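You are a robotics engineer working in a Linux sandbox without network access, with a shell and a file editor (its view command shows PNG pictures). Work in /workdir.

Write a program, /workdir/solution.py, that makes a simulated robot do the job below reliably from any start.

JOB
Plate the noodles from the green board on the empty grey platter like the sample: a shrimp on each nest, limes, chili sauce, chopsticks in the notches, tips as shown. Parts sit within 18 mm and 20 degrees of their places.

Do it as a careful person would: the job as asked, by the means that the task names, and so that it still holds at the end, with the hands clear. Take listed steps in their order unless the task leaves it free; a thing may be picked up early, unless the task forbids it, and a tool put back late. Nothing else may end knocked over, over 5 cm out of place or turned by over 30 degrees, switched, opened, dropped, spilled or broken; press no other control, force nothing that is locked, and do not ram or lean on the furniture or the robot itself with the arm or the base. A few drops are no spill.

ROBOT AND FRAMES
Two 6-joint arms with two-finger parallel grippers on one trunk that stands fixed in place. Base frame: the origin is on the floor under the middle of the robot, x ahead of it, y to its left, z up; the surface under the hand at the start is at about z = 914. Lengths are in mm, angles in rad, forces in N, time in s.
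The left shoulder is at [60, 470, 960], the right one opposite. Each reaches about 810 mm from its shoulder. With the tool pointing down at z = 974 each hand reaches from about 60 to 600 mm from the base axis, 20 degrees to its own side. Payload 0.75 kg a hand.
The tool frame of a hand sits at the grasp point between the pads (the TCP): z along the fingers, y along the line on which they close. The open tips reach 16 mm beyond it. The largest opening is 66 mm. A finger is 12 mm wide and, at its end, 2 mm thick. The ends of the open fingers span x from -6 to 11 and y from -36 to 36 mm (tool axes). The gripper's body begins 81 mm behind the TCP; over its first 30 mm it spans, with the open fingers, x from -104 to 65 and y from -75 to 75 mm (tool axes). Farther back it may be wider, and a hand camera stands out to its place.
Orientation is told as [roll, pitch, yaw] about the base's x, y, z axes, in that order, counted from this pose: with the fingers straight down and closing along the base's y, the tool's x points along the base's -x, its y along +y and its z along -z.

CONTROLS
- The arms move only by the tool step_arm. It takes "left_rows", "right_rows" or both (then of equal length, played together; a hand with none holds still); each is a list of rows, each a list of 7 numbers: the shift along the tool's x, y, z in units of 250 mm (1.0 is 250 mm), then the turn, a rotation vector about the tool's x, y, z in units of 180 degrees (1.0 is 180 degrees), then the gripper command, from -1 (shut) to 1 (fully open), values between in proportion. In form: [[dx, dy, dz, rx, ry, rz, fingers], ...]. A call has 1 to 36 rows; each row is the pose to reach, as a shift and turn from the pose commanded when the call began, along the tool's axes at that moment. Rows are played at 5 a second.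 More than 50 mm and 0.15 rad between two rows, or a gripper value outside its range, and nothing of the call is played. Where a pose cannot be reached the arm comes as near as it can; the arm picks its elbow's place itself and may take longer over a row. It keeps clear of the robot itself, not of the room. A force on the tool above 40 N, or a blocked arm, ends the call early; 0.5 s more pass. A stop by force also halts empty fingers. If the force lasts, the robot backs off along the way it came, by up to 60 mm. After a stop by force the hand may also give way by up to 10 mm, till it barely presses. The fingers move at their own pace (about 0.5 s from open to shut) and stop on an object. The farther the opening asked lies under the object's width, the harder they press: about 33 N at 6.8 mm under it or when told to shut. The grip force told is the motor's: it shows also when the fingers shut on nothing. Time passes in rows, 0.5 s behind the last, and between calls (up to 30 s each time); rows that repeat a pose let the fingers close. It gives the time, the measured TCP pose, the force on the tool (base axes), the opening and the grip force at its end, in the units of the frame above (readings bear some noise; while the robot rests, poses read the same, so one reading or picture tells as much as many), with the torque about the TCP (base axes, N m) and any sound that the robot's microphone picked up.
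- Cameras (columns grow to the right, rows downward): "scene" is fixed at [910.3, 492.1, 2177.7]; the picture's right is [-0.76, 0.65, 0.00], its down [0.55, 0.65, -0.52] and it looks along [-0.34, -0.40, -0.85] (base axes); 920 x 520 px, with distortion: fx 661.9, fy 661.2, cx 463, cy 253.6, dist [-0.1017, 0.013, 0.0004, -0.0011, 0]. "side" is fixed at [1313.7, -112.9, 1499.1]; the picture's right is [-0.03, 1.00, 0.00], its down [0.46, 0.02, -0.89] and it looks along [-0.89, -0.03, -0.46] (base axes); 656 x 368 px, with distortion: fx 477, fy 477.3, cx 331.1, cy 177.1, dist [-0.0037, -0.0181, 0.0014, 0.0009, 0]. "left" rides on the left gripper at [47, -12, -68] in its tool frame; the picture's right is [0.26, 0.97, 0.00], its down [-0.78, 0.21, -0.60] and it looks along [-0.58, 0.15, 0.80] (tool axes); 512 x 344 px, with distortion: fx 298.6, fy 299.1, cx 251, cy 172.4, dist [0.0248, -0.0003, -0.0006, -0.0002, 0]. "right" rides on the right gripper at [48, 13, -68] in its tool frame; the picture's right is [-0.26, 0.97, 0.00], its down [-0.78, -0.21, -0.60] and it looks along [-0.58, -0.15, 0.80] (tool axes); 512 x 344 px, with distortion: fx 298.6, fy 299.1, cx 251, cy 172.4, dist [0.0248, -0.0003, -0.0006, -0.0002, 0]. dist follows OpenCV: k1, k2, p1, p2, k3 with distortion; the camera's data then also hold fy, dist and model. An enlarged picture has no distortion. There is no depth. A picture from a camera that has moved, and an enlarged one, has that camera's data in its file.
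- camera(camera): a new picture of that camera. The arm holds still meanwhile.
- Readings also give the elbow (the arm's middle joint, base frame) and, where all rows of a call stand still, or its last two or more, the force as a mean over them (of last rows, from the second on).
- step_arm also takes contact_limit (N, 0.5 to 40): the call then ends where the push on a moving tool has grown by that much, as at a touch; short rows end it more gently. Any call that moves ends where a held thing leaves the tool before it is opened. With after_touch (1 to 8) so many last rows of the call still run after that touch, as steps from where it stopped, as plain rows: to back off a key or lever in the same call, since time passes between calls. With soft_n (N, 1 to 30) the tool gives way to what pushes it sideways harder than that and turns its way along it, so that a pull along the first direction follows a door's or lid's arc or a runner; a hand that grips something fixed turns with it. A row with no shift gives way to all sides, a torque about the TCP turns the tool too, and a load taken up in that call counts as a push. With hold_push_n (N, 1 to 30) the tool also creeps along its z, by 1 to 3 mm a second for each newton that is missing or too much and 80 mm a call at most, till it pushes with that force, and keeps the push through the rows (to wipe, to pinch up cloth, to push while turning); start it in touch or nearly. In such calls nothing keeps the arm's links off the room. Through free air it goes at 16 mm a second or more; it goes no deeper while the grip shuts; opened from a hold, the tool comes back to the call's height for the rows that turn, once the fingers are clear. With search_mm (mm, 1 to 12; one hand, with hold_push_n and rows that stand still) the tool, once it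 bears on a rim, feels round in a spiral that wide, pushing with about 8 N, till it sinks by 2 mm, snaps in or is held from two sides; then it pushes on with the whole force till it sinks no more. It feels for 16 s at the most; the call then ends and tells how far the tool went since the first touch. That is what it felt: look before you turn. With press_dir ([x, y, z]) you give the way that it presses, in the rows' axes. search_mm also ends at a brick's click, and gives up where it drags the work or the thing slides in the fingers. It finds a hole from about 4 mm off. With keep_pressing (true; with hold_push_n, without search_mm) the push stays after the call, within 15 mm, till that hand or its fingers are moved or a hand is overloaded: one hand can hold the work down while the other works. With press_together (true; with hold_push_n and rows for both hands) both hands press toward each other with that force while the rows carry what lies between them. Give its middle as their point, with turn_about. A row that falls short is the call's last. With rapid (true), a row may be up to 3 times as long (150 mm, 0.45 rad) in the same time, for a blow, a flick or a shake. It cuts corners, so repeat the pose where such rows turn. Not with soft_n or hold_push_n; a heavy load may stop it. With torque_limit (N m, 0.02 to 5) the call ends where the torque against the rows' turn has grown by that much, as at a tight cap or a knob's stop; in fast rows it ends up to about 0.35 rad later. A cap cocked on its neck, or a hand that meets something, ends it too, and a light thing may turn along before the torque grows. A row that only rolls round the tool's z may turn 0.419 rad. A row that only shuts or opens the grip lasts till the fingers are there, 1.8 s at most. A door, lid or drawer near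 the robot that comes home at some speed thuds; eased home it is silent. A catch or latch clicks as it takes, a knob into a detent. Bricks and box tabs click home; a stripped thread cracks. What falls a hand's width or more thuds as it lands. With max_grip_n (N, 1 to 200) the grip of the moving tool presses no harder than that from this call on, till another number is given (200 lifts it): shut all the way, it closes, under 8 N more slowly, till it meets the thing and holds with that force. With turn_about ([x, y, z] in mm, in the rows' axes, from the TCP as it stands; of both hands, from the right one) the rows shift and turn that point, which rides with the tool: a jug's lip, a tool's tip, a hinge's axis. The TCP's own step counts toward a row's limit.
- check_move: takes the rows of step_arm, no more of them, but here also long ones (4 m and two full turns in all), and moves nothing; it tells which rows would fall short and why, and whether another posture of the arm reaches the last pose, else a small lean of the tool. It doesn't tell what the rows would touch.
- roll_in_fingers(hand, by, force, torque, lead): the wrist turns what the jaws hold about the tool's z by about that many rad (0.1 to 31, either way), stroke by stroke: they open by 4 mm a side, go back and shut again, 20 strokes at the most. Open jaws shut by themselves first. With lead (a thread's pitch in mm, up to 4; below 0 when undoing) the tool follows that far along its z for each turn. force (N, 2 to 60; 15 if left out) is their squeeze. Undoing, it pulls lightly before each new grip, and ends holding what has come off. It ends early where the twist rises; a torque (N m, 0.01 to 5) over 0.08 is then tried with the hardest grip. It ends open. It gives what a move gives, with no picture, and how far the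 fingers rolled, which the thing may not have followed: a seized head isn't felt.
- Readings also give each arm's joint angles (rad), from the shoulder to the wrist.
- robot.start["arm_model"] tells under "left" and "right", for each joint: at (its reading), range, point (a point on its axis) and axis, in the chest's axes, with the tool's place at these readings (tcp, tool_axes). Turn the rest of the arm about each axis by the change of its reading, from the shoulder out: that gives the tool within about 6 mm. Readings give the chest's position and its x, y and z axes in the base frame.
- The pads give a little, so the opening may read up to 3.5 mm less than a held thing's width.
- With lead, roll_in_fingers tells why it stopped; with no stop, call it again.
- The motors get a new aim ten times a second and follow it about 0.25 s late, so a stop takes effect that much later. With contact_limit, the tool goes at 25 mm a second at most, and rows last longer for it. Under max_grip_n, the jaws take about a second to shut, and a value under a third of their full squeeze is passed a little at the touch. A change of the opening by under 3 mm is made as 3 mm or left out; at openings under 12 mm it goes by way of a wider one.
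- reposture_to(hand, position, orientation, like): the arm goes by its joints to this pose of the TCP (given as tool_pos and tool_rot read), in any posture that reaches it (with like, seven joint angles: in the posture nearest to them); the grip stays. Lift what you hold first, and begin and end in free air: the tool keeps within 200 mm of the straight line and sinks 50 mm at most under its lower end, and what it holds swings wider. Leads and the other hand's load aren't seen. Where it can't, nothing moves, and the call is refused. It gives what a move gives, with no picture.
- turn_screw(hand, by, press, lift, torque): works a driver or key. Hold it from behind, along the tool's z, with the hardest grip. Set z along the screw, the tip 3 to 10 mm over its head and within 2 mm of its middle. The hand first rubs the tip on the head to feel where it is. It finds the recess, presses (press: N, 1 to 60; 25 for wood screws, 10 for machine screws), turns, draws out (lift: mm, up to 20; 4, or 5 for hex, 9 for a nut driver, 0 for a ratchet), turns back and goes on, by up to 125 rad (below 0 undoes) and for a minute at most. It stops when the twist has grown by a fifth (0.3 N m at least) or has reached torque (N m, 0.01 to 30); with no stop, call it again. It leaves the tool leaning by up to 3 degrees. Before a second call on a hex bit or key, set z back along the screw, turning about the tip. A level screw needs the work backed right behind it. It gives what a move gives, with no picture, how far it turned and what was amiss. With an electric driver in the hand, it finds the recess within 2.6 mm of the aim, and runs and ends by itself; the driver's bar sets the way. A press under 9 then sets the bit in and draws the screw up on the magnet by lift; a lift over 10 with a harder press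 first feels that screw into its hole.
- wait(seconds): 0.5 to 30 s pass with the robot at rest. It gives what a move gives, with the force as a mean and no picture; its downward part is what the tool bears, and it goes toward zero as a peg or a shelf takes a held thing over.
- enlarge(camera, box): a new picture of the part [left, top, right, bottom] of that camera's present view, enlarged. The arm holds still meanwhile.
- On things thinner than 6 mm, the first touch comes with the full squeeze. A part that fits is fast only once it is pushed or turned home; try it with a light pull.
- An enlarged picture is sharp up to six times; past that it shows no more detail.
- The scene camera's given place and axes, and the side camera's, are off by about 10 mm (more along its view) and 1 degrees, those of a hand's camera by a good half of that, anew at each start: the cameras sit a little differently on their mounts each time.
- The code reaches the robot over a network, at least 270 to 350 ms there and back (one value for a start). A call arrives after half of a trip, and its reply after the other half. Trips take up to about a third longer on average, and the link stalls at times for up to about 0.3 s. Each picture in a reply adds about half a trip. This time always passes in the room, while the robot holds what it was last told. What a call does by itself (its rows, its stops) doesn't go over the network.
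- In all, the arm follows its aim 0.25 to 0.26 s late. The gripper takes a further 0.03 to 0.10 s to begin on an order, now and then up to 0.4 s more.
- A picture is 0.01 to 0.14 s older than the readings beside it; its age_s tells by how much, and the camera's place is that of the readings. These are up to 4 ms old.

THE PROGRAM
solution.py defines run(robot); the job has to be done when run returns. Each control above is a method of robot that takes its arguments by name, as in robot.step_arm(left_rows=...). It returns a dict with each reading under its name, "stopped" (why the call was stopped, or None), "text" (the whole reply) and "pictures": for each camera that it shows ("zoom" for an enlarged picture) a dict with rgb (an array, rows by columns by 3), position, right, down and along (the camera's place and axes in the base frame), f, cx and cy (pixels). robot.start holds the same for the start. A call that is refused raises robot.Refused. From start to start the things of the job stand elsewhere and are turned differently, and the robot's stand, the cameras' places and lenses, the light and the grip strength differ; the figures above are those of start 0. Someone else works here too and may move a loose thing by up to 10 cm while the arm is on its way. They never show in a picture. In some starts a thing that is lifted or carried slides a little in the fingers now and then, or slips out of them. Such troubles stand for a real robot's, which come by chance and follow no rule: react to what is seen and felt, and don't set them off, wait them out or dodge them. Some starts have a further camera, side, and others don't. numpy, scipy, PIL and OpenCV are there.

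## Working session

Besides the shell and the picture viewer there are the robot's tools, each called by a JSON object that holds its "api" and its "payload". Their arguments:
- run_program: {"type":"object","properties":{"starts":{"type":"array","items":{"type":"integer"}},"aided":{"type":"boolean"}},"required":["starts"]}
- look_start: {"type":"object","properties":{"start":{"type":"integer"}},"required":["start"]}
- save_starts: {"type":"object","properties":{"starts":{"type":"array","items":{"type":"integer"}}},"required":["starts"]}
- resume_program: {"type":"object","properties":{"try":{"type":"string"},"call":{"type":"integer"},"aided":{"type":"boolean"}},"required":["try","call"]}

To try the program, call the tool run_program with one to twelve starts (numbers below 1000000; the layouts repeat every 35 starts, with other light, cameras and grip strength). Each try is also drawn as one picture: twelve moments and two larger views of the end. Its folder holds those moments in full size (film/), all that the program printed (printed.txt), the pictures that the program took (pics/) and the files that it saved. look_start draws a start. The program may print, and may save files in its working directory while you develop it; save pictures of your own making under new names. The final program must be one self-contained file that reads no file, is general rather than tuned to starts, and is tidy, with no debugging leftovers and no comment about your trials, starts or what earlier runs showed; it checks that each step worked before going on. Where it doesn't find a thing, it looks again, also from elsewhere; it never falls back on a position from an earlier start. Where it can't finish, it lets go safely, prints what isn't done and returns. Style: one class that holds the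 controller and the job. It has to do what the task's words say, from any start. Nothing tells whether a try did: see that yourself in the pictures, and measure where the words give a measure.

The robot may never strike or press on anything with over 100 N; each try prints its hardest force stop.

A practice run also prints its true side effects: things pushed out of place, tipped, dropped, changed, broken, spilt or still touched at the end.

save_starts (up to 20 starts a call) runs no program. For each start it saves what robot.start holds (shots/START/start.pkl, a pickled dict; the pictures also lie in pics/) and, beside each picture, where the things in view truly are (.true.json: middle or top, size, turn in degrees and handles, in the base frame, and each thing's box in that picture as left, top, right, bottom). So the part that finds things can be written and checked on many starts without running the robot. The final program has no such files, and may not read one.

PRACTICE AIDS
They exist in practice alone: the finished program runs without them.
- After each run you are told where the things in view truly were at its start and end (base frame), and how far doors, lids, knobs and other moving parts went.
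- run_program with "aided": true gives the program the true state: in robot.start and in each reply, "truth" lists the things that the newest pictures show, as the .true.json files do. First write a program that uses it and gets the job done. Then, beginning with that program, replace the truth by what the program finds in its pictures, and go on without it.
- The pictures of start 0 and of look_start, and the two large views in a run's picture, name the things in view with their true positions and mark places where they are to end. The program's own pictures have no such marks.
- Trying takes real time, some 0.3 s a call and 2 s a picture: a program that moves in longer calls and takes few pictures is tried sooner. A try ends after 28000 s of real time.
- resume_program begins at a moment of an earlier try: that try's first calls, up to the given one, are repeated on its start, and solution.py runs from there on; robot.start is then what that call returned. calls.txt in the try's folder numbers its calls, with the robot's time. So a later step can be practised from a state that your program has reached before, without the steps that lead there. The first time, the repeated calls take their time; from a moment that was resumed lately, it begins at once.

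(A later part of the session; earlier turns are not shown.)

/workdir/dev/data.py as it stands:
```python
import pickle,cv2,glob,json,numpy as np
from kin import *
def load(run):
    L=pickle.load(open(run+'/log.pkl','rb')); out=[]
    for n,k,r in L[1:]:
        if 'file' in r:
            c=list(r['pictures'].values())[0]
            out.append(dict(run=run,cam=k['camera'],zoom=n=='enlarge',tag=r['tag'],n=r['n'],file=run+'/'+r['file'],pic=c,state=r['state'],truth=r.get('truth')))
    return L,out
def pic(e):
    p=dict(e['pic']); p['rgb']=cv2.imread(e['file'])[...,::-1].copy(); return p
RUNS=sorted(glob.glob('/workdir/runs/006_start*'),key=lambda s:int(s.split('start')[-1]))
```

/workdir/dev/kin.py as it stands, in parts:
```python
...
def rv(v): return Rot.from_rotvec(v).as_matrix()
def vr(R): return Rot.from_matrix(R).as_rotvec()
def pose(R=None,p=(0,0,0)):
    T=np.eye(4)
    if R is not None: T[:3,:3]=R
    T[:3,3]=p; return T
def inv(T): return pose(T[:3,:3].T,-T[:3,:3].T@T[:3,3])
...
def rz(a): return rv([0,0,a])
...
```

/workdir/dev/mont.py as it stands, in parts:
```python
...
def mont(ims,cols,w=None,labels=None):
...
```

View /workdir/dev/a.png

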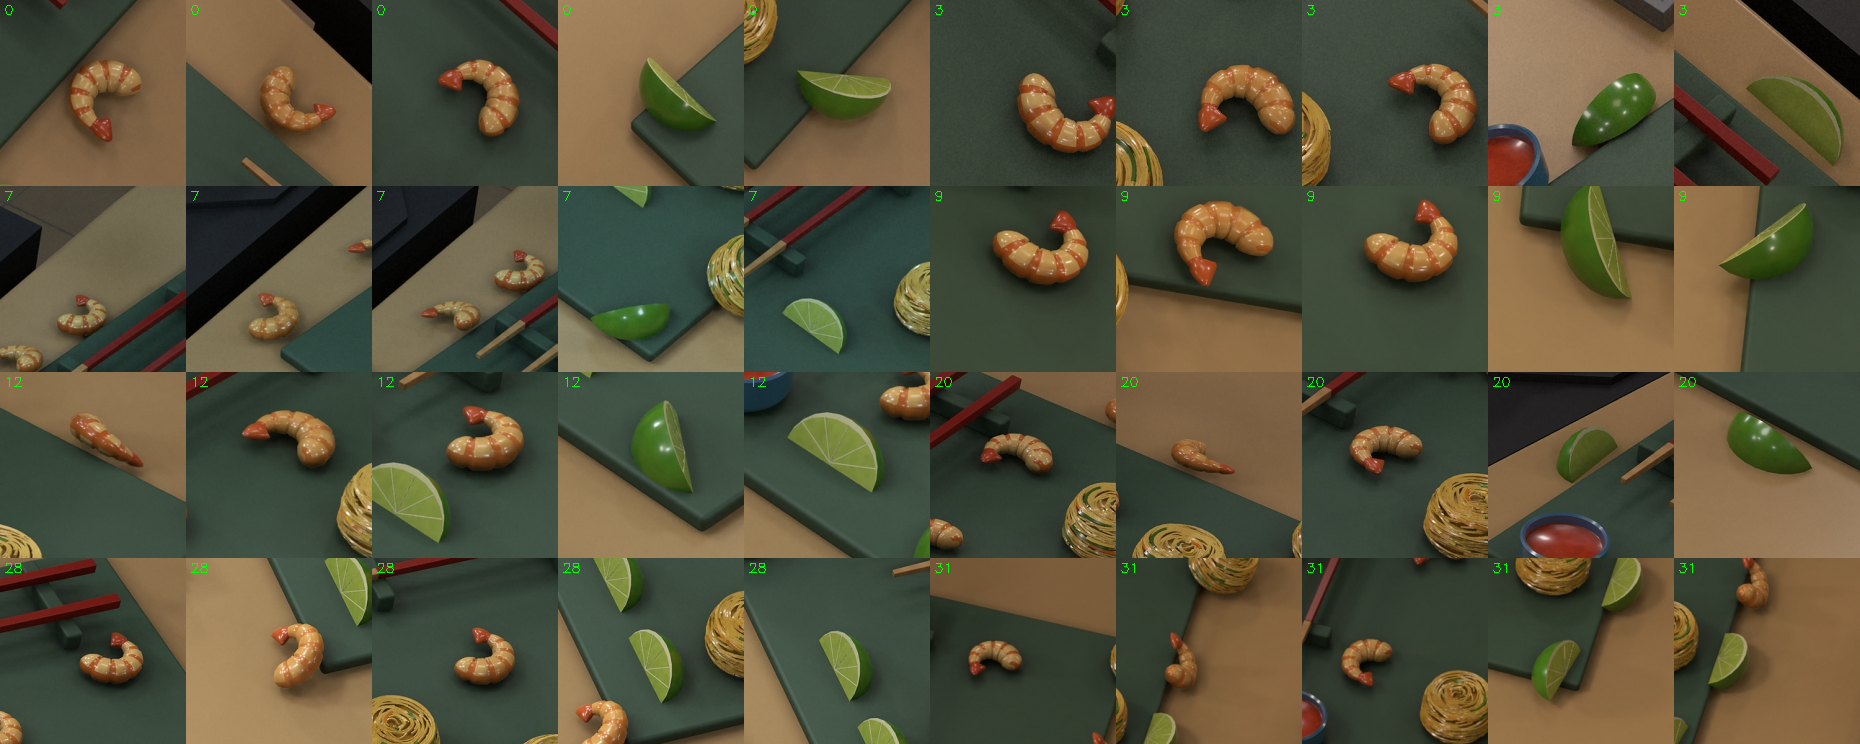

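View /workdir/dev/b.png

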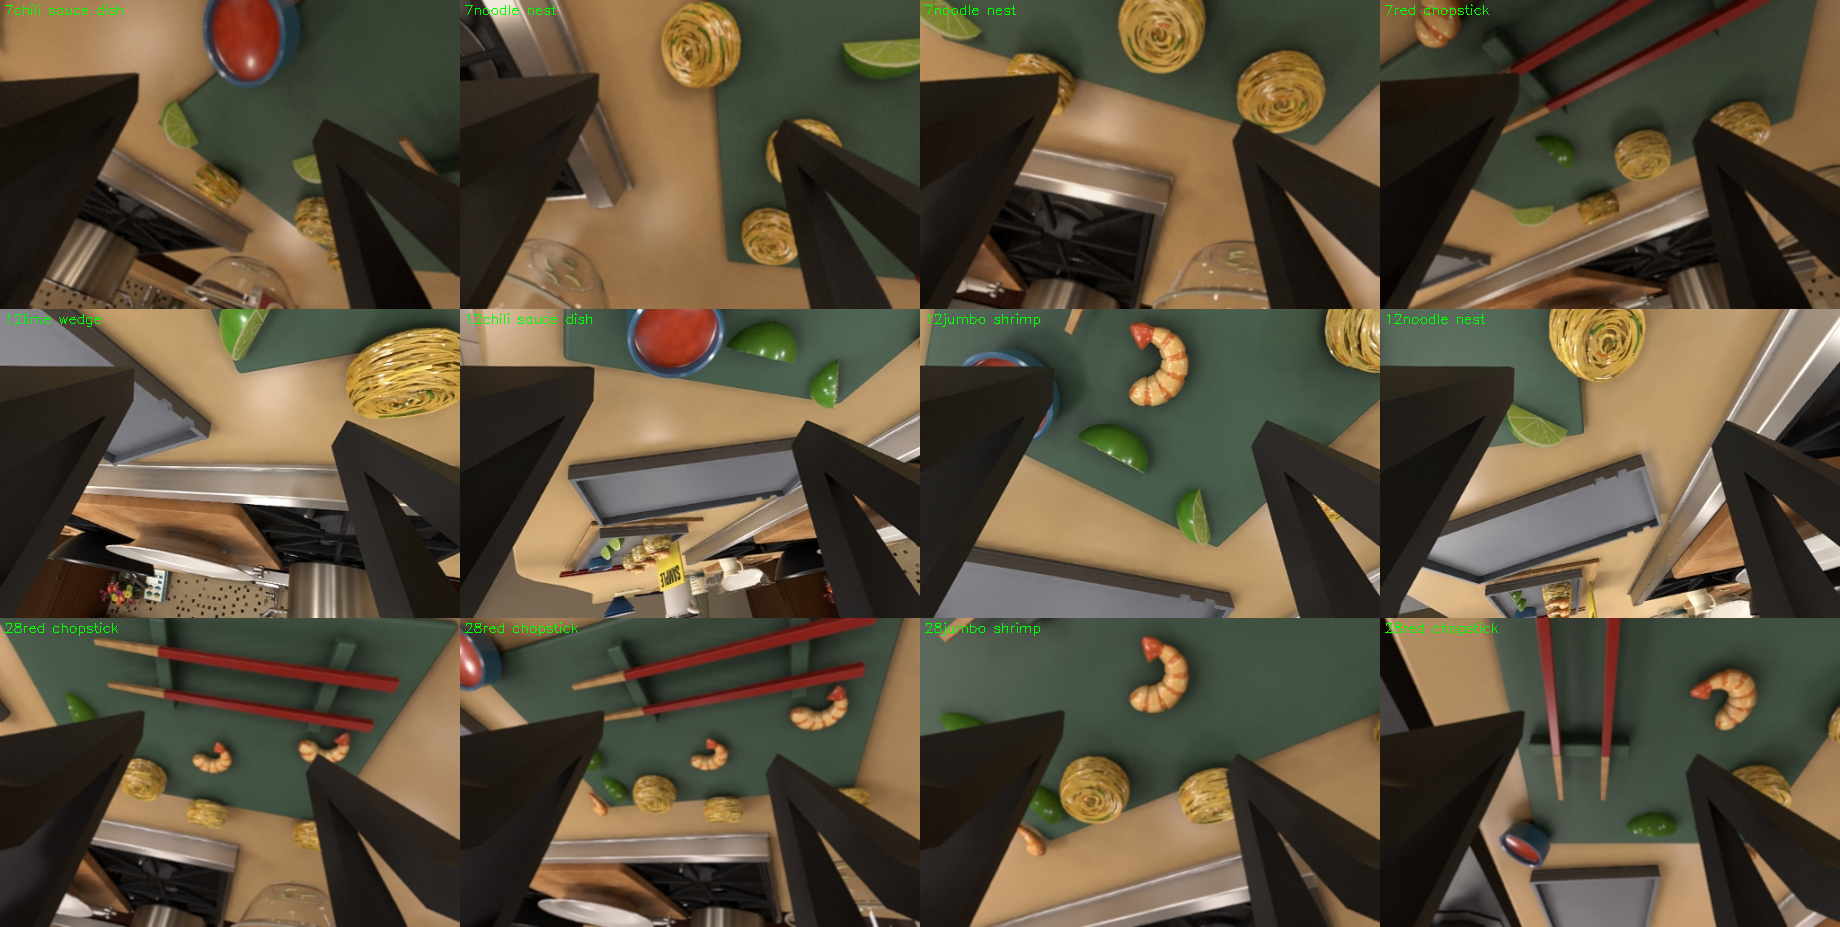

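```bash
cd /workdir/dev; python3 - <<'E'
from data import *; from mont import mont
def feats(im):
    x=np.log(cv2.GaussianBlur(im.astype(np.float32),(0,0),1.0)+4)
    return x[...,2]-x[...,1], x[...,1]-x[...,0], x[...,1]
def cm(a,lo,hi): return cv2.applyColorMap(np.clip((a-lo)/(hi-lo)*255,0,255).astype(np.uint8),cv2.COLORMAP_TURBO)
sel=[]
for ri,k in[(0,0),(2,1),(4,0),(5,1),(6,1),(7,1)]:
    L,P=load(RUNS[ri]); e=[e for e in P if e['cam']=='scene' and e['tag']=='jumbo shrimp'][k]
    sel.append(cv2.imread(e['file'])[130:390,330:590])
L,P=load(RUNS[2]); e=[e for e in P if e['cam']=='left'][6]; sel.append(cv2.resize(cv2.imread(e['file'])[0:130,200:330],(260,260)))
ims=list(sel)+[cm(feats(s)[0],-0.3,0.9) for s in sel]+[cm(feats(s)[1],-0.2,1.2) for s in sel]
cv2.imwrite('a.png',mont(ims,7))
E
```

```text
(no output)
```

View /workdir/dev/a.png

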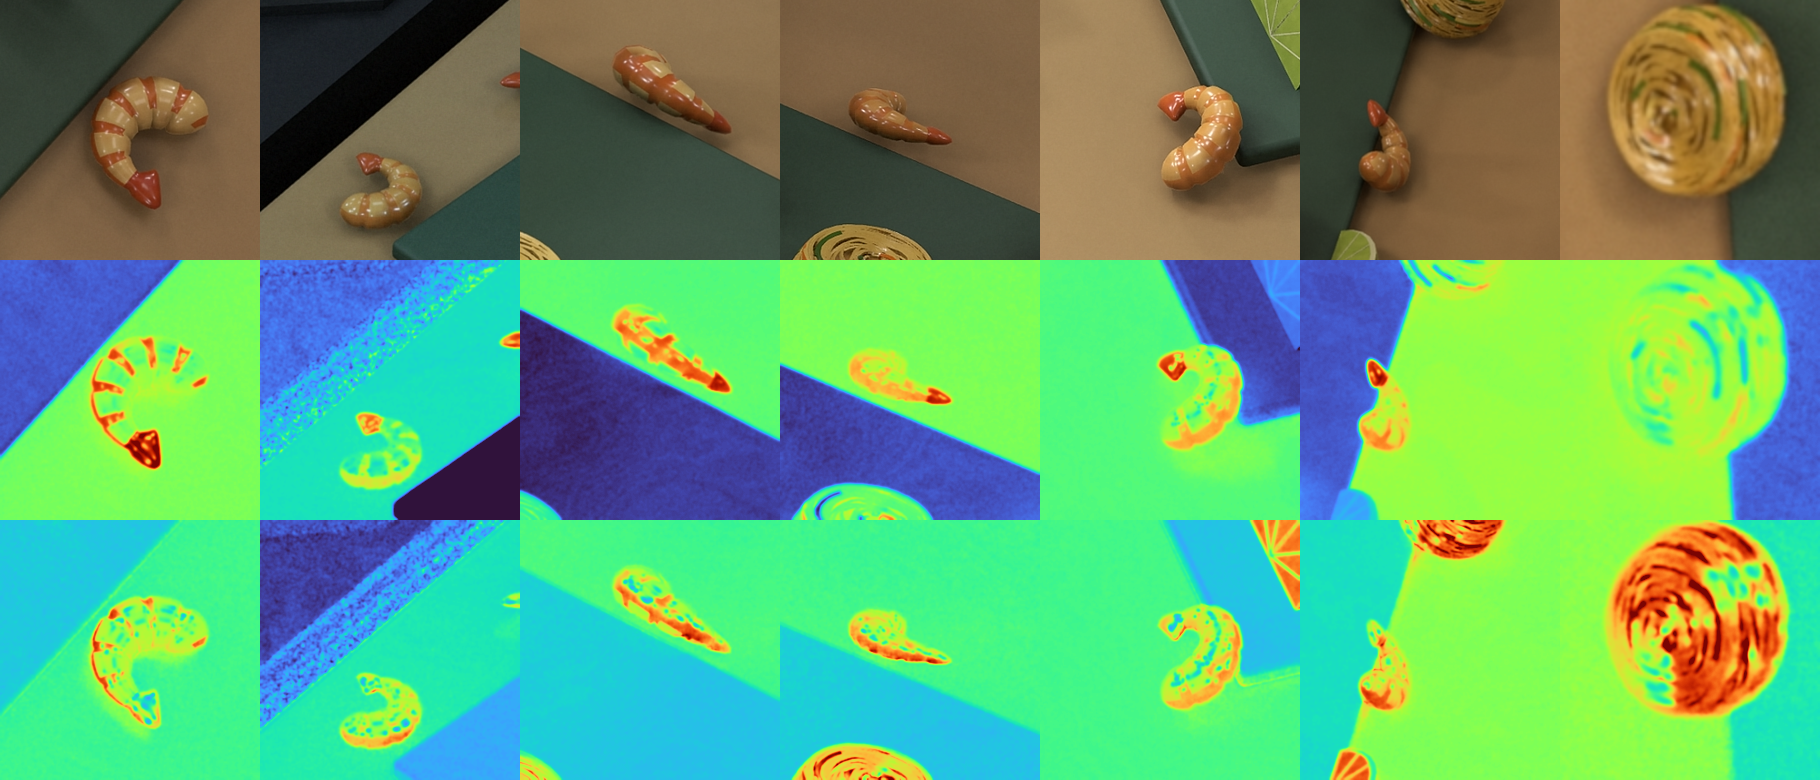

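```bash
cd /workdir/dev; cat > v0.py <<'E'
# scratch fitter for measuring
from data import *
from types import SimpleNamespace as NS
from scipy.spatial import ConvexHull
def mkview(p):
    rgb=p['rgb']; f=p['f']
    if 'dist' in p:
        K=np.array([[f,0,p['cx']],[0,p['fy'],p['cy']],[0,0,1]]); K2=K.copy(); K2[1,1]=f
        rgb=cv2.undistort(rgb,K,np.array(p['dist']),None,K2)
    x=np.log(cv2.GaussianBlur(rgb.astype(np.float32),(0,0),0.8)+6)
    feat=np.dstack([x[...,0]-x[...,1],x[...,1]-x[...,2],0.5*x[...,1]])
    R=Rot.from_matrix(np.array([p['right'],p['down'],p['along']]).T).as_matrix()
    return NS(T=pose(R,p['position']),f=f,c=np.array([p['cx'],p['cy']]),rgb=rgb,feat=feat,size=np.array(rgb.shape[1::-1]))
def ap(T,X): return X@T[:3,:3].T+T[:3,3]
def proj(v,P): return P[...,:2]/P[...,2:]*v.f+v.c
def ex(d): return pose(rv(d[3:]),d[:3])
def lg(T): return np.r_[T[:3,3],vr(T[:3,:3])]
def box(x,y,z): return np.array([(a,b,c) for a in x for b in y for c in z],float)
def planes(P):
    e=ConvexHull(P).equations; return np.unique(np.round(e,5),axis=0)
def crosses(E,o,X,lo,hi,m=0):
    a=E[:,:3]@o+E[:,3]-m; b=(X-o)@E[:,:3].T
    with np.errstate(divide='ignore',invalid='ignore'): t=-a/b
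    return np.maximum(np.where(b<0,t,-np.inf).max(1),lo)<np.minimum(np.where(b>0,t,np.inf).min(1),hi)
def contour(v,Tco,pieces,step,pl=None):
    Xs=[];Ns=[]; o=inv(Tco)[:3,3]
    for k,P in enumerate(pieces):
        C=ap(Tco,P)
        # hull in a view looking at the piece's nearest point
        d=P-o; d/=np.linalg.norm(d,axis=1)[:,None]
        ax=np.array([0,0,-1.]) if (d[:,2]<-0.02).all() else d.mean(0)/np.linalg.norm(d.mean(0))
        e1=np.cross(ax,[0.3,0.8,0.1]); e1/=np.linalg.norm(e1); e2=np.cross(ax,e1)
        q=np.c_[d@e1,d@e2]/(d@ax)[:,None]
        H=P[ConvexHull(q).vertices]; H2=np.roll(H,-1,0)
        # length measured across the ray
        m=(H+H2)/2-o; m/=np.linalg.norm(m,axis=1)[:,None]
        nn=np.cross(H2-H,m); l=np.linalg.norm(nn,axis=1); s=np.r_[0,np.cumsum(l)]
        t=np.arange(step/2,s[-1],step); i=np.searchsorted(s,t)-1
        X=H[i]+((t-s[i])/l[i])[:,None]*(H2[i]-H[i]); N=nn[i]/l[i][:,None]
        N*=np.sign(np.sum(N*(X-P.mean(0)),1))[:,None]
        ok=np.ones(len(X),bool)
        if pl:
            for j,E in enumerate(pl):
                if j!=k: ok&=~crosses(E,o,X+0.3*N,0,9)
        Xs.append(X[ok]); Ns.append(N[ok])
    X=np.vstack(Xs); N=np.vstack(Ns); C=ap(Tco,X); ok=C[:,2]>10
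    X,N,C=X[ok],N[ok],C[ok]; u=proj(v,C); n=(N@Tco[:3,:3].T)[:,:2]; n/=np.linalg.norm(n,axis=1)[:,None]
    ok=((u>4)&(u<v.size-5)).all(1)
    return X[ok],u[ok],n[ok],C[ok]
def sample(img,u): return cv2.remap(img,u[...,0].astype(np.float32),u[...,1].astype(np.float32),cv2.INTER_LINEAR,borderMode=cv2.BORDER_REPLICATE)
def search(v,u,n,L,kind):
    s=np.arange(-L-6,L+7.); F=sample(v.feat,u[:,None]+s[:,None]*n[:,None])
    c=np.cumsum(F,1); i=np.arange(6,len(s)-6)
    ins=(c[:,i-1]-c[:,i-3])/2; out=(c[:,i+2]-c[:,i])/2
    if kind=='platter': D=(out-ins)@[1,1,0]
    elif kind=='board': D=(out-ins)@[1,0.5,0]
    else:
        rough=np.linalg.norm(F[:,i+5]-F[:,i+2],axis=2)
        D=np.linalg.norm(ins-out,axis=2); D=D/(1+rough/0.05)
    pk=np.zeros_like(D,bool); pk[:,1:-1]=(D[:,1:-1]>=D[:,:-2])&(D[:,1:-1]>D[:,2:])
    S=np.where(pk,np.minimum(D,0.25)+0.1*D,0)*np.exp(-0.5*(s[i]/(0.7*L))**2)
    j=S.argmax(1).clip(1,len(i)-2); r=np.arange(len(u)); a,b,cc=D[r,j-1],D[r,j],D[r,j+1]
    off=s[i][j]+np.clip(0.5*(a-cc)/np.minimum(a-2*b+cc,-1e-6),-1,1)
    return off,np.clip(b/0.2,0,1)*pk[r,j]
def jac(v,Tco,X,C,n):
    g=np.c_[n,-np.sum(n*C[:,:2],1)/C[:,2]]*(v.f/C[:,2:]); g=g@Tco[:3,:3]
    return np.c_[g,np.cross(X,g)]
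def adj(T):
    R=T[:3,:3]; p=T[:3,3]; S=np.array([[0,-p[2],p[1]],[p[2],0,-p[0]],[-p[1],p[0],0]])
    return np.block([[R,S@R],[np.zeros((3,3)),R]])
def solve(views,cams,objs,sched,verbose=False):
    """views: (view,camname,[objnames]); cams/objs: name->NS(T,T0,sig[,pieces,pl,kind,step]); sched in mm"""
    names=list(cams)+list(objs); al={**cams,**objs}; ix={k:slice(6*i,6*i+6) for i,k in enumerate(names)}; stats={}
    for Lmm in sched:
        H=np.zeros((6*len(names),)*2); g=np.zeros(6*len(names))
        for k,o in al.items():
            W=np.diag(1/np.array(o.sig,float)**2) if np.ndim(o.sig)==1 else np.linalg.inv(o.sig); H[ix[k],ix[k]]+=W; g[ix[k]]-=W@lg(inv(o.T0)@o.T)
        for vi,(v,cn,os_) in enumerate(views):
            for on in os_:
                o=objs[on]; Tco=inv(cams[cn].T)@o.T; X,u,n,C=contour(v,Tco,o.pieces,o.step,o.pl)
                if len(X)<8: continue
                ok=np.ones(len(X),bool)
                if hasattr(v,'block'): ok&=sample(v.block,u[None])[0]==0
                for k2,o2 in objs.items():
                    if k2!=on:
                        T2=inv(o2.T)@o.T; oc=(inv(o2.T)@cams[cn].T)[:3,3]
                        for E in o2.pl: ok&=~crosses(E,oc,ap(T2,X),0,0.995,1.0 if o2.kind=='item' else -1)
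                X,u,n,C=X[ok],u[ok],n[ok],C[ok]
                if len(X)<8: continue
                sc=np.median(v.f/C[:,2]); L=int(np.clip(Lmm*sc,3,90))
                off,w=search(v,u,n,L,o.kind); J=jac(v,Tco,X,C,n); sg=max(L/3,0.8)
                w=w/(1+(off/sg)**2)/(sg*sg)/3
                A=np.zeros((6,len(g))); A[:,ix[on]]=np.eye(6); A[:,ix[cn]]=-adj(inv(Tco))
                H+=A.T@(J.T@(J*w[:,None]))@A; g+=A.T@(J.T@(w*off))
                stats[vi,on]=NS(X=X,u=u,n=n,off=off,w=w*sg*sg*3,mm=off*C[:,2]/v.f)
        d=np.linalg.solve(H,g)
        for k,o in al.items(): o.T=o.T@ex(d[ix[k]])
    P=np.linalg.inv(H)
    for k,o in al.items(): o.P=P[ix[k],ix[k]]
    return stats
def draw(v,stats,vi):
    im=v.rgb[...,::-1].copy()
    for (i,on),s in stats.items():
        if i==vi:
            for u,w in zip(s.u,s.w): cv2.circle(im,tuple(np.round(u*8).astype(int)),8,(0,255,0) if w>0.4 else (255,0,255),-1,cv2.LINE_AA,3)
    return im
def obj(T,sig,pieces,kind,step): return NS(T=T.copy(),T0=T.copy(),sig=sig,pieces=pieces,pl=[planes(p) for p in pieces],kind=kind,step=step)
def rectify(v,Tc,To,xr,yr,z,s):
    xs=np.arange(xr[0]*s,xr[1]*s)/s; ys=np.arange(yr[1]*s,yr[0]*s,-1)/s
    G=np.dstack([*np.meshgrid(xs,ys),np.full((len(ys),len(xs)),z)])
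    return sample(v.rgb,proj(v,ap(inv(Tc)@To,G)))[...,::-1].copy()
def rbox(a,b,h,r):
    pts=[]
    for t in np.linspace(0,np.pi/2,4):
        for p in np.linspace(0,np.pi/2,4):
            d=r*np.array([np.cos(t)*np.cos(p),np.sin(t)*np.cos(p),np.sin(p)])+[a-r,b-r,h/2-r]
            pts+=[d*s+[0,0,h/2] for s in box((-1,1),(-1,1),(-1,1))]
    return np.unique(np.round(pts,4),axis=0)
def truth_all(L):
    out=list(L[0][2]['truth'])
    for n,k,r in L:
        for t in r.get('truth',[]):
            if t['name'] not in [x['name'] for x in out]: out.append(t)
    return out
def flat(t,z): return pose(rz(np.radians(t['yaw'])),[*t['centre'][:2],z])
E
cat > m1.py <<'E'
from v0 import *; from mont import mont
res={}
for run in RUNS:
    L,P=load(run); tr=truth_all(L); by={t['name']:t for t in tr}
    V=[mkview(pic(e)) for e in P if e['cam']=='scene']
    cams={'s':NS(T=V[0].T.copy(),T0=V[0].T.copy(),sig=[15,15,20,.03,.03,.03])}
    sig=[.3,.3,.01,1e-5,1e-5,.005]
    objs={'platter':obj(flat(by['oblong platter'],914),sig,[box((-160,160),(-85,85),(0,18))],'platter',4),'board':obj(flat(by['garnish board'],914),sig,[rbox(170,125,10,2)],'board',4)}
    solve([(V[0],'s',list(objs))],cams,objs,[40,40,30,30,20,20,10,10,6,6])
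    st=solve([(v,'s',list(objs)) for v in V[1:]],cams,objs,[4,3,2,1.5,1,1,1])
    d=lg(inv(cams['s'].T0)@cams['s'].T)
    s=f"{run[-7:]} cam {np.round(d[:3],1)} {np.round(np.degrees(d[3:]),2)}"
    for k,o in objs.items():
        e=lg(inv(o.T0)@o.T); S=[x for (i,on),x in st.items() if on==k]; mm=np.concatenate([x.mm for x in S]); w=np.concatenate([x.w for x in S]); X=np.vstack([x.X for x in S])
        s+=f" {k} {np.round(e[:2],1)} {np.degrees(e[5]):.2f} inl {np.mean(w>.4):.2f} top {np.median(mm[(w>.3)&(X[:,2]>5)]):.2f} bot {np.median(mm[(w>.3)&(X[:,2]<5)]):.2f} sd {np.std(mm[w>.3]):.2f}"
    print(s); res[run]=(cams,objs)
pickle.dump(res,open('m1.pkl','wb'))
E
python3 m1.py
```

```text
_start0 cam [-14.6  17.7  -1. ] [ 0.72  0.21 -0.54] platter [ 0.2 -0.9] -0.13 inl 0.91 top -0.36 bot -0.12 sd 0.29 board [-0.9  0.1] 0.55 inl 0.89 top 0.01 bot -0.01 sd 0.22
_start3 cam [-9.9  6.  12.1] [ 0.51 -0.48 -0.1 ] platter [ 0.9 -0.3] -0.32 inl 0.92 top -0.18 bot -0.25 sd 0.24 board [-1.   0.2] 0.56 inl 0.88 top 0.00 bot -0.00 sd 0.21
_start7 cam [14.   1.7 -8.3] [ 1.01 -0.29 -0.25] platter [-0.1 -0.8] 0.44 inl 0.82 top -0.15 bot -0.07 sd 0.14 board [-0.8  0.1] 0.76 inl 0.82 top 0.00 bot -0.03 sd 0.30
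_start9 cam [-0.6 26.   6.1] [ 0.21 -0.28 -0.37] platter [ 0.  -0.2] 0.61 inl 0.74 top 0.14 bot 0.04 sd 0.29 board [-0.2  0.1] 0.01 inl 0.62 top -0.04 bot 0.01 sd 0.20
start12 cam [ 11.2   2.3 -25. ] [-0.68 -1.01 -0.14] platter [-0.3 -1.6] 0.69 inl 0.93 top -0.13 bot -0.09 sd 0.13 board [-1.7 -0.2] -0.22 inl 0.72 top -0.00 bot -0.03 sd 0.25
start20 cam [ 4.6 14.5 -5.4] [-0.01  0.04 -0.92] platter [ 0.3 -1.7] 0.61 inl 0.82 top -0.07 bot 0.08 sd 0.15 board [-1.7 -0. ] -0.04 inl 0.86 top -0.03 bot -0.06 sd 0.28
start28 cam [ 5.7  6.3 -6.3] [ 0.24 -0.58 -0.53] platter [ 0.8 -0.1] -0.32 inl 0.94 top 0.29 bot 0.17 sd 0.28 board [-0.8  0. ] -0.18 inl 0.62 top -0.14 bot -0.01 sd 0.34
start31 cam [ 21.2   7.6 -13.1] [ 0.28 -0.06 -0.26] platter [0.7 1.7] 0.61 inl 0.52 top 0.39 bot -0.21 sd 0.34 board [1.8 0.3] 0.55 inl 0.78 top 0.00 bot 0.07 sd 0.42
```

```bash
cd /workdir/dev; cat > m2.py <<'E'
from v0 import *; from mont import mont
res=pickle.load(open('m1.pkl','rb')); ims=[]
for run in [RUNS[4],RUNS[7]]:
    L,P=load(run); cams,objs=res[run]
    V=[mkview(pic(e)) for e in P if e['cam']=='scene']
    st=solve([(v,'s',list(objs)) for v in V[1:]],cams,objs,[1,1])
    for i in (0,1):
        im=V[i+1].rgb[...,::-1].copy()
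        for (vi,on),s in st.items():
            if vi==i:
                for u,n,o,w in zip(s.u,s.n,s.off,s.w): cv2.line(im,tuple(np.round(u*8).astype(int)),tuple(np.round((u+n*o*15)*8).astype(int)),(0,255,0) if w>.3 else (255,0,255),1,cv2.LINE_AA,3)
        ims.append(im)
cv2.imwrite('a.png',mont(ims,2))
E
python3 m2.py
```

```text
(no output)
```

View /workdir/dev/a.png

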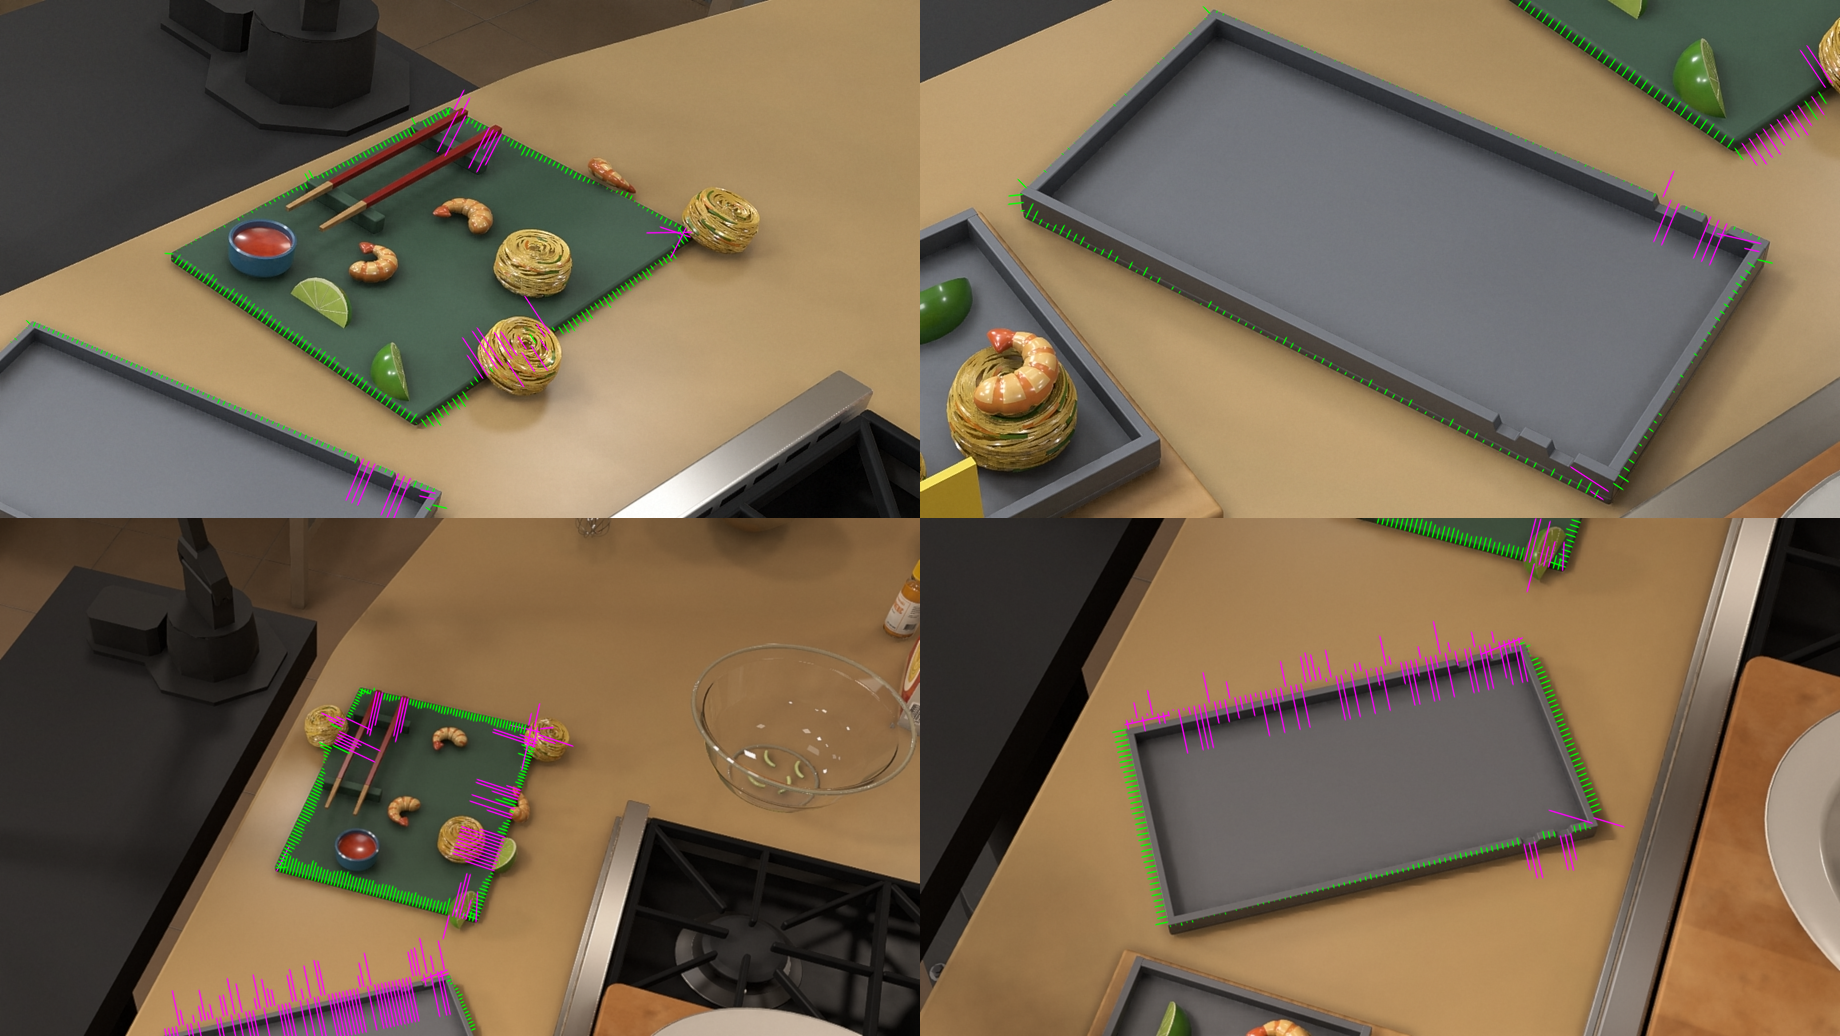

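```bash
cd /workdir/dev; cat > m3.py <<'E'
from v0 import *; from mont import mont
from scipy.optimize import least_squares
res=pickle.load(open('m1.pkl','rb'))
for run in RUNS:
    L,P=load(run); cams,objs=res[run]
    V=[mkview(pic(e)) for e in P if e['cam']=='scene'][1:]
    st=solve([(v,'s',list(objs)) for v in V],cams,objs,[4,4])
    def f(x,free):
        r=[]; Tc=cams['s'].T@ex(x[:6])
        for (vi,on),s in st.items():
            k=on=='board'; o=objs[on]; To=o.T0@pose(rz(x[8+3*k]),[x[6+3*k],x[7+3*k],0]); m=s.w>.35
            X=s.X[m].copy()
            if k: X[:,0]*=1+x[12]/340; X[:,1]*=1+x[13]/250; X[:,2]*=1+x[15]/10
            C=ap(inv(Tc)@To,X); v=V[vi]; u=C[:,:2]/C[:,2:]*v.f*(1+x[14])*[1,1+x[16]]+v.c
            r.append((np.sum((u-s.u[m])*s.n[m],1)-s.off[m])*C[:,2]/v.f/0.2)
        r.append(x[6:12]/[.3,.3,.005,.3,.3,.005]); r.append(x[12:]/free)
        return np.concatenate(r)
    for free in ([5,5,1e-6,2,1e-6],[5,5,.05,2,.02]):
        o=least_squares(f,np.zeros(17),args=(free,),loss='soft_l1',x_scale='jac'); x=o.x
        print(run[-7:],np.round(x[6:12]*[1,1,57,1,1,57],1),'dims',np.round(x[[12,13,15]],1),'f',np.round(x[[14,16]],4),'mad',round(np.median(abs(o.fun))*.2,3))
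E
python3 m3.py
```

```text
_start0 [ 0.1 -1.1 -0.4 -2.4  0.   0.5] dims [1.6 0.1 0.8] f [-0.  0.] mad 0.094
_start0 [ 0.1 -1.  -0.4 -1.6  0.   0.5] dims [ 1.  -0.1  1.5] f [-0.0641 -0.0213] mad 0.091
_start3 [ 0.8 -0.1 -0.3 -2.2  0.   0.6] dims [ 1.8  1.3 -0.3] f [-0.  0.] mad 0.102
_start3 [ 0.5 -0.1 -0.4 -0.6  0.   0.6] dims [-0.7 -0.9  0.2] f [-0.0724 -0.0518] mad 0.092
_start7 [-0.  -1.2  0.3 -1.2  0.   0.6] dims [ 0.4  1.2 -0.9] f [-0. -0.] mad 0.101
_start7 [ 0.  -0.2 -0.2 -0.2 -0.   0.1] dims [-15.3   3.3  -2.5] f [-0.8726 -0.1951] mad 0.017
_start9 [ 0.2 -0.5  0.4 -3.4 -0.   0.1] dims [ 2.8 -2.   5.5] f [ 0. -0.] mad 0.15
_start9 [ 0.2 -0.5  0.4 -4.3 -0.   0.1] dims [ 3.6 -1.6  4.8] f [0.0461 0.0261] mad 0.131
start12 [-0.1 -1.6  0.7 -3.1 -0.  -0.2] dims [1.3 1.7 0. ] f [-0.  0.] mad 0.095
start12 [-0.1 -0.7  0.9 -0.9 -0.  -0.1] dims [-1.1  1.2  0.6] f [-0.0468 -0.0388] mad 0.097
start20 [ 0.  -2.   0.5 -4.2  0.  -0.1] dims [ 2.9  1.1 -0.3] f [-0. -0.] mad 0.084
start20 [-0.1 -0.1  1.2 -0.1  0.1  0.3] dims [-23.   11.4  -2.4] f [-0.9155 -0.3188] mad 0.017
start28 [ 1.1 -0.1 -0.1 -1.3  0.   0.2] dims [ 0.4  0.8 -0.3] f [ 0. -0.] mad 0.093
start28 [ 1.  -0.1 -0.1 -1.3  0.   0.2] dims [ 1.1 -1.2  0.7] f [-0.0678 -0.0487] mad 0.085
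start31 [0.1 4.  0.5 2.  0.1 0.4] dims [-0.5 -0.9 -1.2] f [-0. -0.] mad 0.103
start31 [-0.1 -0.   0.9 -0.1  0.1  0.7] dims [-84.    8.1  12.5] f [-0.9244 -0.1234] mad 0.023
```

```bash
cd /workdir/dev; cat > m3.py <<'E'
from v0 import *; from mont import mont
from scipy.optimize import least_squares
res=pickle.load(open('m1.pkl','rb'))
for run in RUNS:
    L,P=load(run); cams,objs=res[run]
    V=[mkview(pic(e)) for e in P if e['cam']=='scene'][1:]
    for o in objs.values(): o.sig=[5,5,.01,1e-5,1e-5,.02]
    st=solve([(v,'s',list(objs)) for v in V],cams,objs,[8,8,6,6,4,4,3,3])
    def f(x,free):
        r=[]; Tc=cams['s'].T@ex(x[:6])
        for (vi,on),s in st.items():
            k=on=='board'; o=objs[on]; To=o.T0@pose(rz(x[8+3*k]),[x[6+3*k],x[7+3*k],0]); m=s.w>.35
            X=s.X[m].copy()
            if k: X[:,0]*=1+x[12]/340; X[:,1]*=1+x[13]/250; X[:,2]*=1+x[15]/10
            C=ap(inv(Tc)@To,X); v=V[vi]; u=C[:,:2]/C[:,2:]*v.f*(1+x[14])*[1,1+x[16]]+v.c
            r.append((np.sum((u-s.u[m])*s.n[m],1)-s.off[m]-x[17+k])*C[:,2]/v.f/0.2)
        r.append(x[6:12]/[.3,.3,.005,10,10,.02]); r.append(x[12:]/free)
        return np.concatenate(r)
    for free in ([5,5,1e-6,1e-3,1e-6,1e-3,1e-3],[5,5,1e-6,1e-3,1e-6,1,1]):
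        o=least_squares(f,np.zeros(19),args=(free,),loss='soft_l1',x_scale='jac'); x=o.x; d=lg(inv(cams['s'].T0)@cams['s'].T@ex(x[:6]))
        print(run[-7:],np.round(x[6:12]*[1,1,57,1,1,57],1),'dims',np.round(x[[12,13,15]],1),'bias px',np.round(x[17:],2),'mad',round(np.median(abs(o.fun))*.2,3),np.round(d[:3]),np.round(d[3:]*57.3,1))
E
python3 m3.py; python3 -c "
from data import *
L,P=load(RUNS[4])
for e,k in zip(P[:4],[k for n,k,r in L if 'file' in r]): print(k,{a:b for a,b in e['pic'].items() if a in('f','fy','cx','cy','dist')},pic(e)['rgb'].shape)"
```

```text
_start0 [ 0.  -0.  -0.1 -3.4 -2.4  0.9] dims [1.9 0.4 0. ] bias px [0. 0.] mad 0.092 [-3.  6. -8.] [ 0.3 -0.2 -0.7]
_start0 [ 0.  -0.  -0.1 -2.9 -2.4  0.9] dims [1.7 0.5 0. ] bias px [0.22 0.3 ] mad 0.078 [-5.  5. -6.] [ 0.2 -0.1 -0.7]
_start3 [ 0.   0.  -0.1 -3.4 -1.4  0.8] dims [1.7 1.1 0. ] bias px [0. 0.] mad 0.098 [-7.  2.  7.] [ 0.3 -0.6 -0.3]
_start3 [ 0.   0.  -0.1 -3.  -1.6  0.8] dims [1.6 1.1 0. ] bias px [0.18 0.31] mad 0.088 [-6.  2.  8.] [ 0.3 -0.6 -0.2]
_start7 [-0.  -0.  -0.  -1.8  2.5  0.3] dims [-0.8  0.9 -0. ] bias px [0. 0.] mad 0.1 [ 15.   0. -12.] [ 1.  -0.3  0.2]
_start7 [-0.  -0.  -0.  -2.   2.7  0.3] dims [ 0.4  1.5 -0. ] bias px [0.02 0.66] mad 0.092 [ 13.   0. -11.] [ 1.  -0.3  0.2]
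_start9 [-0.  -0.   0.  -2.2  3.7 -0.2] dims [1.6 0.4 0. ] bias px [-0.  0.] mad 0.068 [-5.  8.  5.] [-0.7 -0.  -0.1]
_start9 [-0.  -0.   0.  -3.   3.4 -0.2] dims [2.5 1.1 0. ] bias px [-0.27  0.35] mad 0.066 [-4.  7.  3.] [-0.8 -0.  -0.1]
start12 [-0.  -0.   0.1 -5.2  3.6 -0.8] dims [ 1.4  1.7 -0. ] bias px [0. 0.] mad 0.096 [  3.   3. -24.] [-0.6 -0.5  0.2]
start12 [-0.  -0.   0.1 -5.   3.7 -0.8] dims [2.  2.4 0. ] bias px [0.07 0.79] mad 0.081 [  3.   3. -24.] [-0.6 -0.5  0.2]
start20 [-0.  -0.   0.  -6.8  3.  -0.5] dims [ 3.3  0.6 -0. ] bias px [0. 0.] mad 0.09 [-13.  15.   5.] [ 0.1  1.1 -0.8]
start20 [-0.  -0.   0.1 -5.6  3.2 -0.5] dims [ 3.2  1.  -0. ] bias px [0.28 0.74] mad 0.082 [-12.  15.   6.] [ 0.1  1.  -0.8]
start28 [ 0.   0.  -0.  -2.3 -0.7  0.3] dims [ 0.2  0.5 -0. ] bias px [0. 0.] mad 0.087 [ 9. -5. -6.] [-0.1 -0.7 -0.8]
start28 [ 0.   0.  -0.  -2.2 -0.8  0.3] dims [0.6 0.8 0. ] bias px [0.11 0.44] mad 0.083 [ 8. -6. -5.] [-0.2 -0.7 -0.8]
start31 [-0.   0.   0.   6.5  6.2 -0.1] dims [-2.3 -1.3 -0. ] bias px [0. 0.] mad 0.096 [ 13.   5. -11.] [0.1 0.3 0.3]
start31 [-0.   0.   0.   7.   6.2 -0.1] dims [-1.4 -0.2  0. ] bias px [0.08 1.07] mad 0.085 [ 14.   4. -11.] [0.  0.3 0.3]
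{'camera': 'scene'} {'f': 656.1, 'cx': 463.0, 'cy': 253.6, 'fy': 655.4, 'dist': array([-0.1017,  0.013 ,  0.0004, -0.0011,  0.    ])} (520, 920, 3)
{'camera': 'scene', 'box': [442, 99, 825, 315]} {'f': 1511.1, 'cx': 49.9, 'cy': 371.1} (518, 920, 3)
{'camera': 'scene', 'box': [364, 229, 651, 392]} {'f': 2053.5, 'cx': 317.3, 'cy': 77.8} (518, 920, 3)
{'camera': 'scene', 'box': [491, 293, 675, 397]} {'f': 3189.5, 'cx': -132.2, 'cy': -191.8} (518, 920, 3)
```

```bash
cd /workdir/dev; cat > m4.py <<'E'
from v0 import *; from mont import mont
from scipy.optimize import least_squares
res=pickle.load(open('m1.pkl','rb')); D=[]
for run in RUNS:
    L,P=load(run); cams,objs=res[run]
    V=[mkview(pic(e)) for e in P if e['cam']=='scene'][1:]
    for o in objs.values(): o.sig=[5,5,.01,1e-5,1e-5,.02]
    st=solve([(v,'s',list(objs)) for v in V],cams,objs,[8,8,6,6,4,4,3,3])
    D.append((cams,objs,[NS(f=v.f,c=v.c) for v in V],st))
    # zoom consistency
    g=lambda v: cv2.cvtColor(v.rgb,cv2.COLOR_RGB2GRAY).astype(np.float32)
    s=''
    for a,b in((1,2),(0,4),(0,8)):
        k=V[b].f/V[a].f; M=np.array([[1/k,0,V[a].c[0]-V[b].c[0]/k],[0,1/k,V[a].c[1]-V[b].c[1]/k]],np.float32)
        try:
            _,W=cv2.findTransformECC(cv2.GaussianBlur(g(V[b]),(0,0),k/2),g(V[a]),M.copy(),cv2.MOTION_AFFINE); d=(W-M)@[460,259,1]; s+=f' {np.round(d,2)} {W[0,0]*k:.4f} {W[1,1]*k:.4f}'
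        except Exception as e: s+=' x'
    print(s)
pickle.dump(D,open('m4.pkl','wb'))
def f(y,free):
    r=[]; g=y[:8]
    for i,(cams,objs,V,st) in enumerate(D):
        x=y[8+15*i:8+15*i+15]; Tc=cams['s'].T@ex(x[:6])
        for (vi,on),s in st.items():
            k=int(on=='board'); o=objs[on]; To=o.T0@pose(rz(x[8+3*k]),[x[6+3*k],x[7+3*k],0]); m=(s.w>.35)&(np.arange(len(s.w))%3==0)
            X=s.X[m]*(1+g[3*k:3*k+3]/[[320,170,18],[340,250,10]][k])
            C=ap(inv(Tc)@To,X); v=V[vi]; u=C[:,:2]/C[:,2:]*v.f*(1+x[12])+v.c+x[13:15]*v.f/650
            r.append((np.sum((u-s.u[m])*s.n[m],1)-s.off[m]-g[6+k])*C[:,2]/v.f/0.2)
        r.append(x[6:12]/[.3,.3,.005,.3,.3,.005]); r.append(x[12:]/free)
    r.append(g/5)
    return np.concatenate(r)
for free in([1e-6,1e-3,1e-3],[.01,5,5]):
    o=least_squares(f,np.zeros(8+15*len(D)),args=(free,),loss='soft_l1',x_scale='jac',max_nfev=15); y=o.x
    print('shared',np.round(y[:8],2),'mad',np.median(abs(o.fun))*.2)
    print(np.round(y[8:].reshape(-1,15)[:,6:]*[1,1,57,1,1,57,100,1,1],1))
E
python3 m4.py
```

```text
 [-0.18  0.09] 0.9999 1.0003 [-0.1   0.16] 1.0014 1.0020 [ 0.   -0.47] 1.0007 0.9989
 [-0.11 -0.13] 1.0001 1.0005 [-0.25  0.13] 1.0014 0.9984 [-0.27 -0.01] 0.9998 0.9999
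 [-0.12  0.25] 1.0003 1.0012 [-0.33 -0.1 ] 0.9996 1.0006 [-0.56 -0.27] 1.0015 1.0003
 [-0.13  0.22] 0.9997 1.0011 [-0.31  0.23] 1.0006 1.0027 [-0.16  0.06] 1.0007 1.0012
 [-0.06  0.29] 0.9998 1.0013 [-0.03  0.03] 1.0012 1.0032 [-0.19 -0.17] 1.0006 1.0004
 [-0.07  0.25] 1.0003 1.0003 [-0.2  -0.09] 1.0003 1.0005 [-0.37 -0.17] 0.9997 1.0003
 [-0.16 -0.07] 1.0001 1.0005 [-0.22 -0.12] 1.0002 0.9997 [-0.29  0.02] 1.0000 1.0003
 [-0.16 -0.11] 1.0005 1.0007 [-0.18 -0.03] 1.0008 1.0003 [-0.18  0.03] 1.0003 0.9996
shared [-0.37 -0.22 -0.04  0.02  0.12  0.03  0.09  0.17] mad 0.14489642792878446
[[-0.1 -1.3 -0.2 -0.7 -0.2  0.5  0.   0.  -0. ]
 [ 1.  -0.3 -0.3 -0.9 -0.   0.5 -0.   0.  -0. ]
 [-2.4 -1.4 -0.1 -0.5  0.5  0.2  0.   0.   0. ]
 [-1.4 -1.4  0.3 -0.2  0.7 -0.   0.  -0.  -0. ]
 [-2.5 -1.   0.4 -1.5  0.3 -0.5  0.   0.   0. ]
 [-0.3 -1.3  0.5 -1.8  0.2 -0.2  0.  -0.   0. ]
 [ 1.  -0.6 -0.2 -0.6  0.4  0.   0.   0.  -0. ]
 [-1.2  3.9  0.1  0.4  0.5  0.1  0.   0.   0. ]]
shared [-0.44 -0.24 -0.07 -0.06  0.09 -0.02  0.11  0.19] mad 0.14514338794162934
[[-0.  -1.2 -0.2 -0.7 -0.2  0.5  0.   0.1 -0.1]
 [ 1.  -0.2 -0.3 -0.8  0.   0.5  0.1  0.1 -0. ]
 [-2.7 -1.4 -0.1 -0.4  0.4  0.2  0.1  0.1  0.1]
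 [-1.5 -1.3  0.3 -0.1  0.7 -0.   0.1 -0.  -0. ]
 [-2.6 -1.   0.4 -1.3  0.2 -0.5  0.1  0.1  0. ]
 [-0.3 -1.3  0.5 -1.7  0.1 -0.1  0.1  0.  -0. ]
 [ 1.  -0.6 -0.2 -0.5  0.4  0.   0.1  0.  -0. ]
 [-1.3  3.9  0.1  0.4  0.5  0.1 -0.   0.1  0.1]]
```

```bash
cd /workdir/dev; cat > m5.py <<'E'
from v0 import *
D=pickle.load(open('m4.pkl','rb'))
def gn(f,x,nprior,it=12):
    for _ in range(it):
        r=f(x); J=np.array([(f(x+e*1e-5)-r)/1e-5 for e in np.eye(len(x))]).T
        w=1/(1+(r/1.5)**2); w[-nprior:]=1
        x=x-np.linalg.solve(J.T@(J*w[:,None]),J.T@(w*r))
    return x,f(x)
for cams,objs,V,st in D:
    def f(x):
        r=[]; Tc=cams['s'].T@ex(x[:6])
        for (vi,on),s in st.items():
            k=int(on=='board'); o=objs[on]; To=o.T0@pose(rz(x[8+3*k]),[x[6+3*k],x[7+3*k],0]); m=(s.w>.35)
            C=ap(inv(Tc)@To,s.X[m]); v=V[vi]; q=C[:,:2]/C[:,2:]; q=q*(1+x[15]*np.sum(q*q,1,keepdims=True))
            u=q*v.f*(1+x[12])*[1,1+x[16]]+v.c+x[13:15]*v.f/650
            r.append((np.sum((u-s.u[m])*s.n[m],1)-s.off[m]-0.3)/0.6)
        r.append(x[6:12]/[.1,.1,.002,.1,.1,.002]); r.append(x[12:]/free)
        return np.concatenate(r)
    s=''
    for free in([1e-5]*5,[.1,1e-5,1e-5,1e-5,1e-5],[1e-5,1e-5,1e-5,.2,1e-5],[1e-5,1e-5,1e-5,1e-5,.1]):
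        x,r=gn(f,np.zeros(17),11); s+=f' | {np.median(abs(r))*.6:.2f} pr {np.abs(x[[6,7,9,10]]).max():.1f} {x[12]+x[15]+x[16]:.4f}'
    print(s)
E
python3 m5.py
```

```text
 | 0.24 pr 0.7 0.0000 | 0.19 pr 0.8 -0.0202 | 0.19 pr 0.8 0.0324 | 0.20 pr 0.9 0.0081
 | 0.25 pr 0.8 0.0000 | 0.19 pr 0.8 -0.0075 | 0.21 pr 0.8 0.0116 | 0.20 pr 0.8 0.0060
 | 0.17 pr 0.6 -0.0000 | 0.17 pr 0.6 0.0035 | 0.17 pr 0.6 0.0011 | 0.17 pr 0.6 -0.0030
 | 0.19 pr 0.3 0.0000 | 0.18 pr 0.2 -0.0072 | 0.17 pr 0.1 0.0080 | 0.19 pr 0.2 0.0039
 | 0.39 pr 1.3 0.0000 | 0.26 pr 1.5 0.0169 | 0.25 pr 1.6 0.0200 | 0.24 pr 1.3 -0.0167
 | 0.20 pr 1.3 -0.0000 | 0.20 pr 1.4 0.0035 | 0.18 pr 1.4 0.0070 | 0.20 pr 1.4 -0.0106
 | 0.17 pr 0.8 -0.0000 | 0.17 pr 0.8 -0.0005 | 0.16 pr 0.8 0.0088 | 0.17 pr 0.7 -0.0094
 | 0.39 pr 1.9 -0.0000 | 0.26 pr 0.5 0.0869 | 0.30 pr 0.6 0.0891 | 0.26 pr 0.5 -0.0296
```

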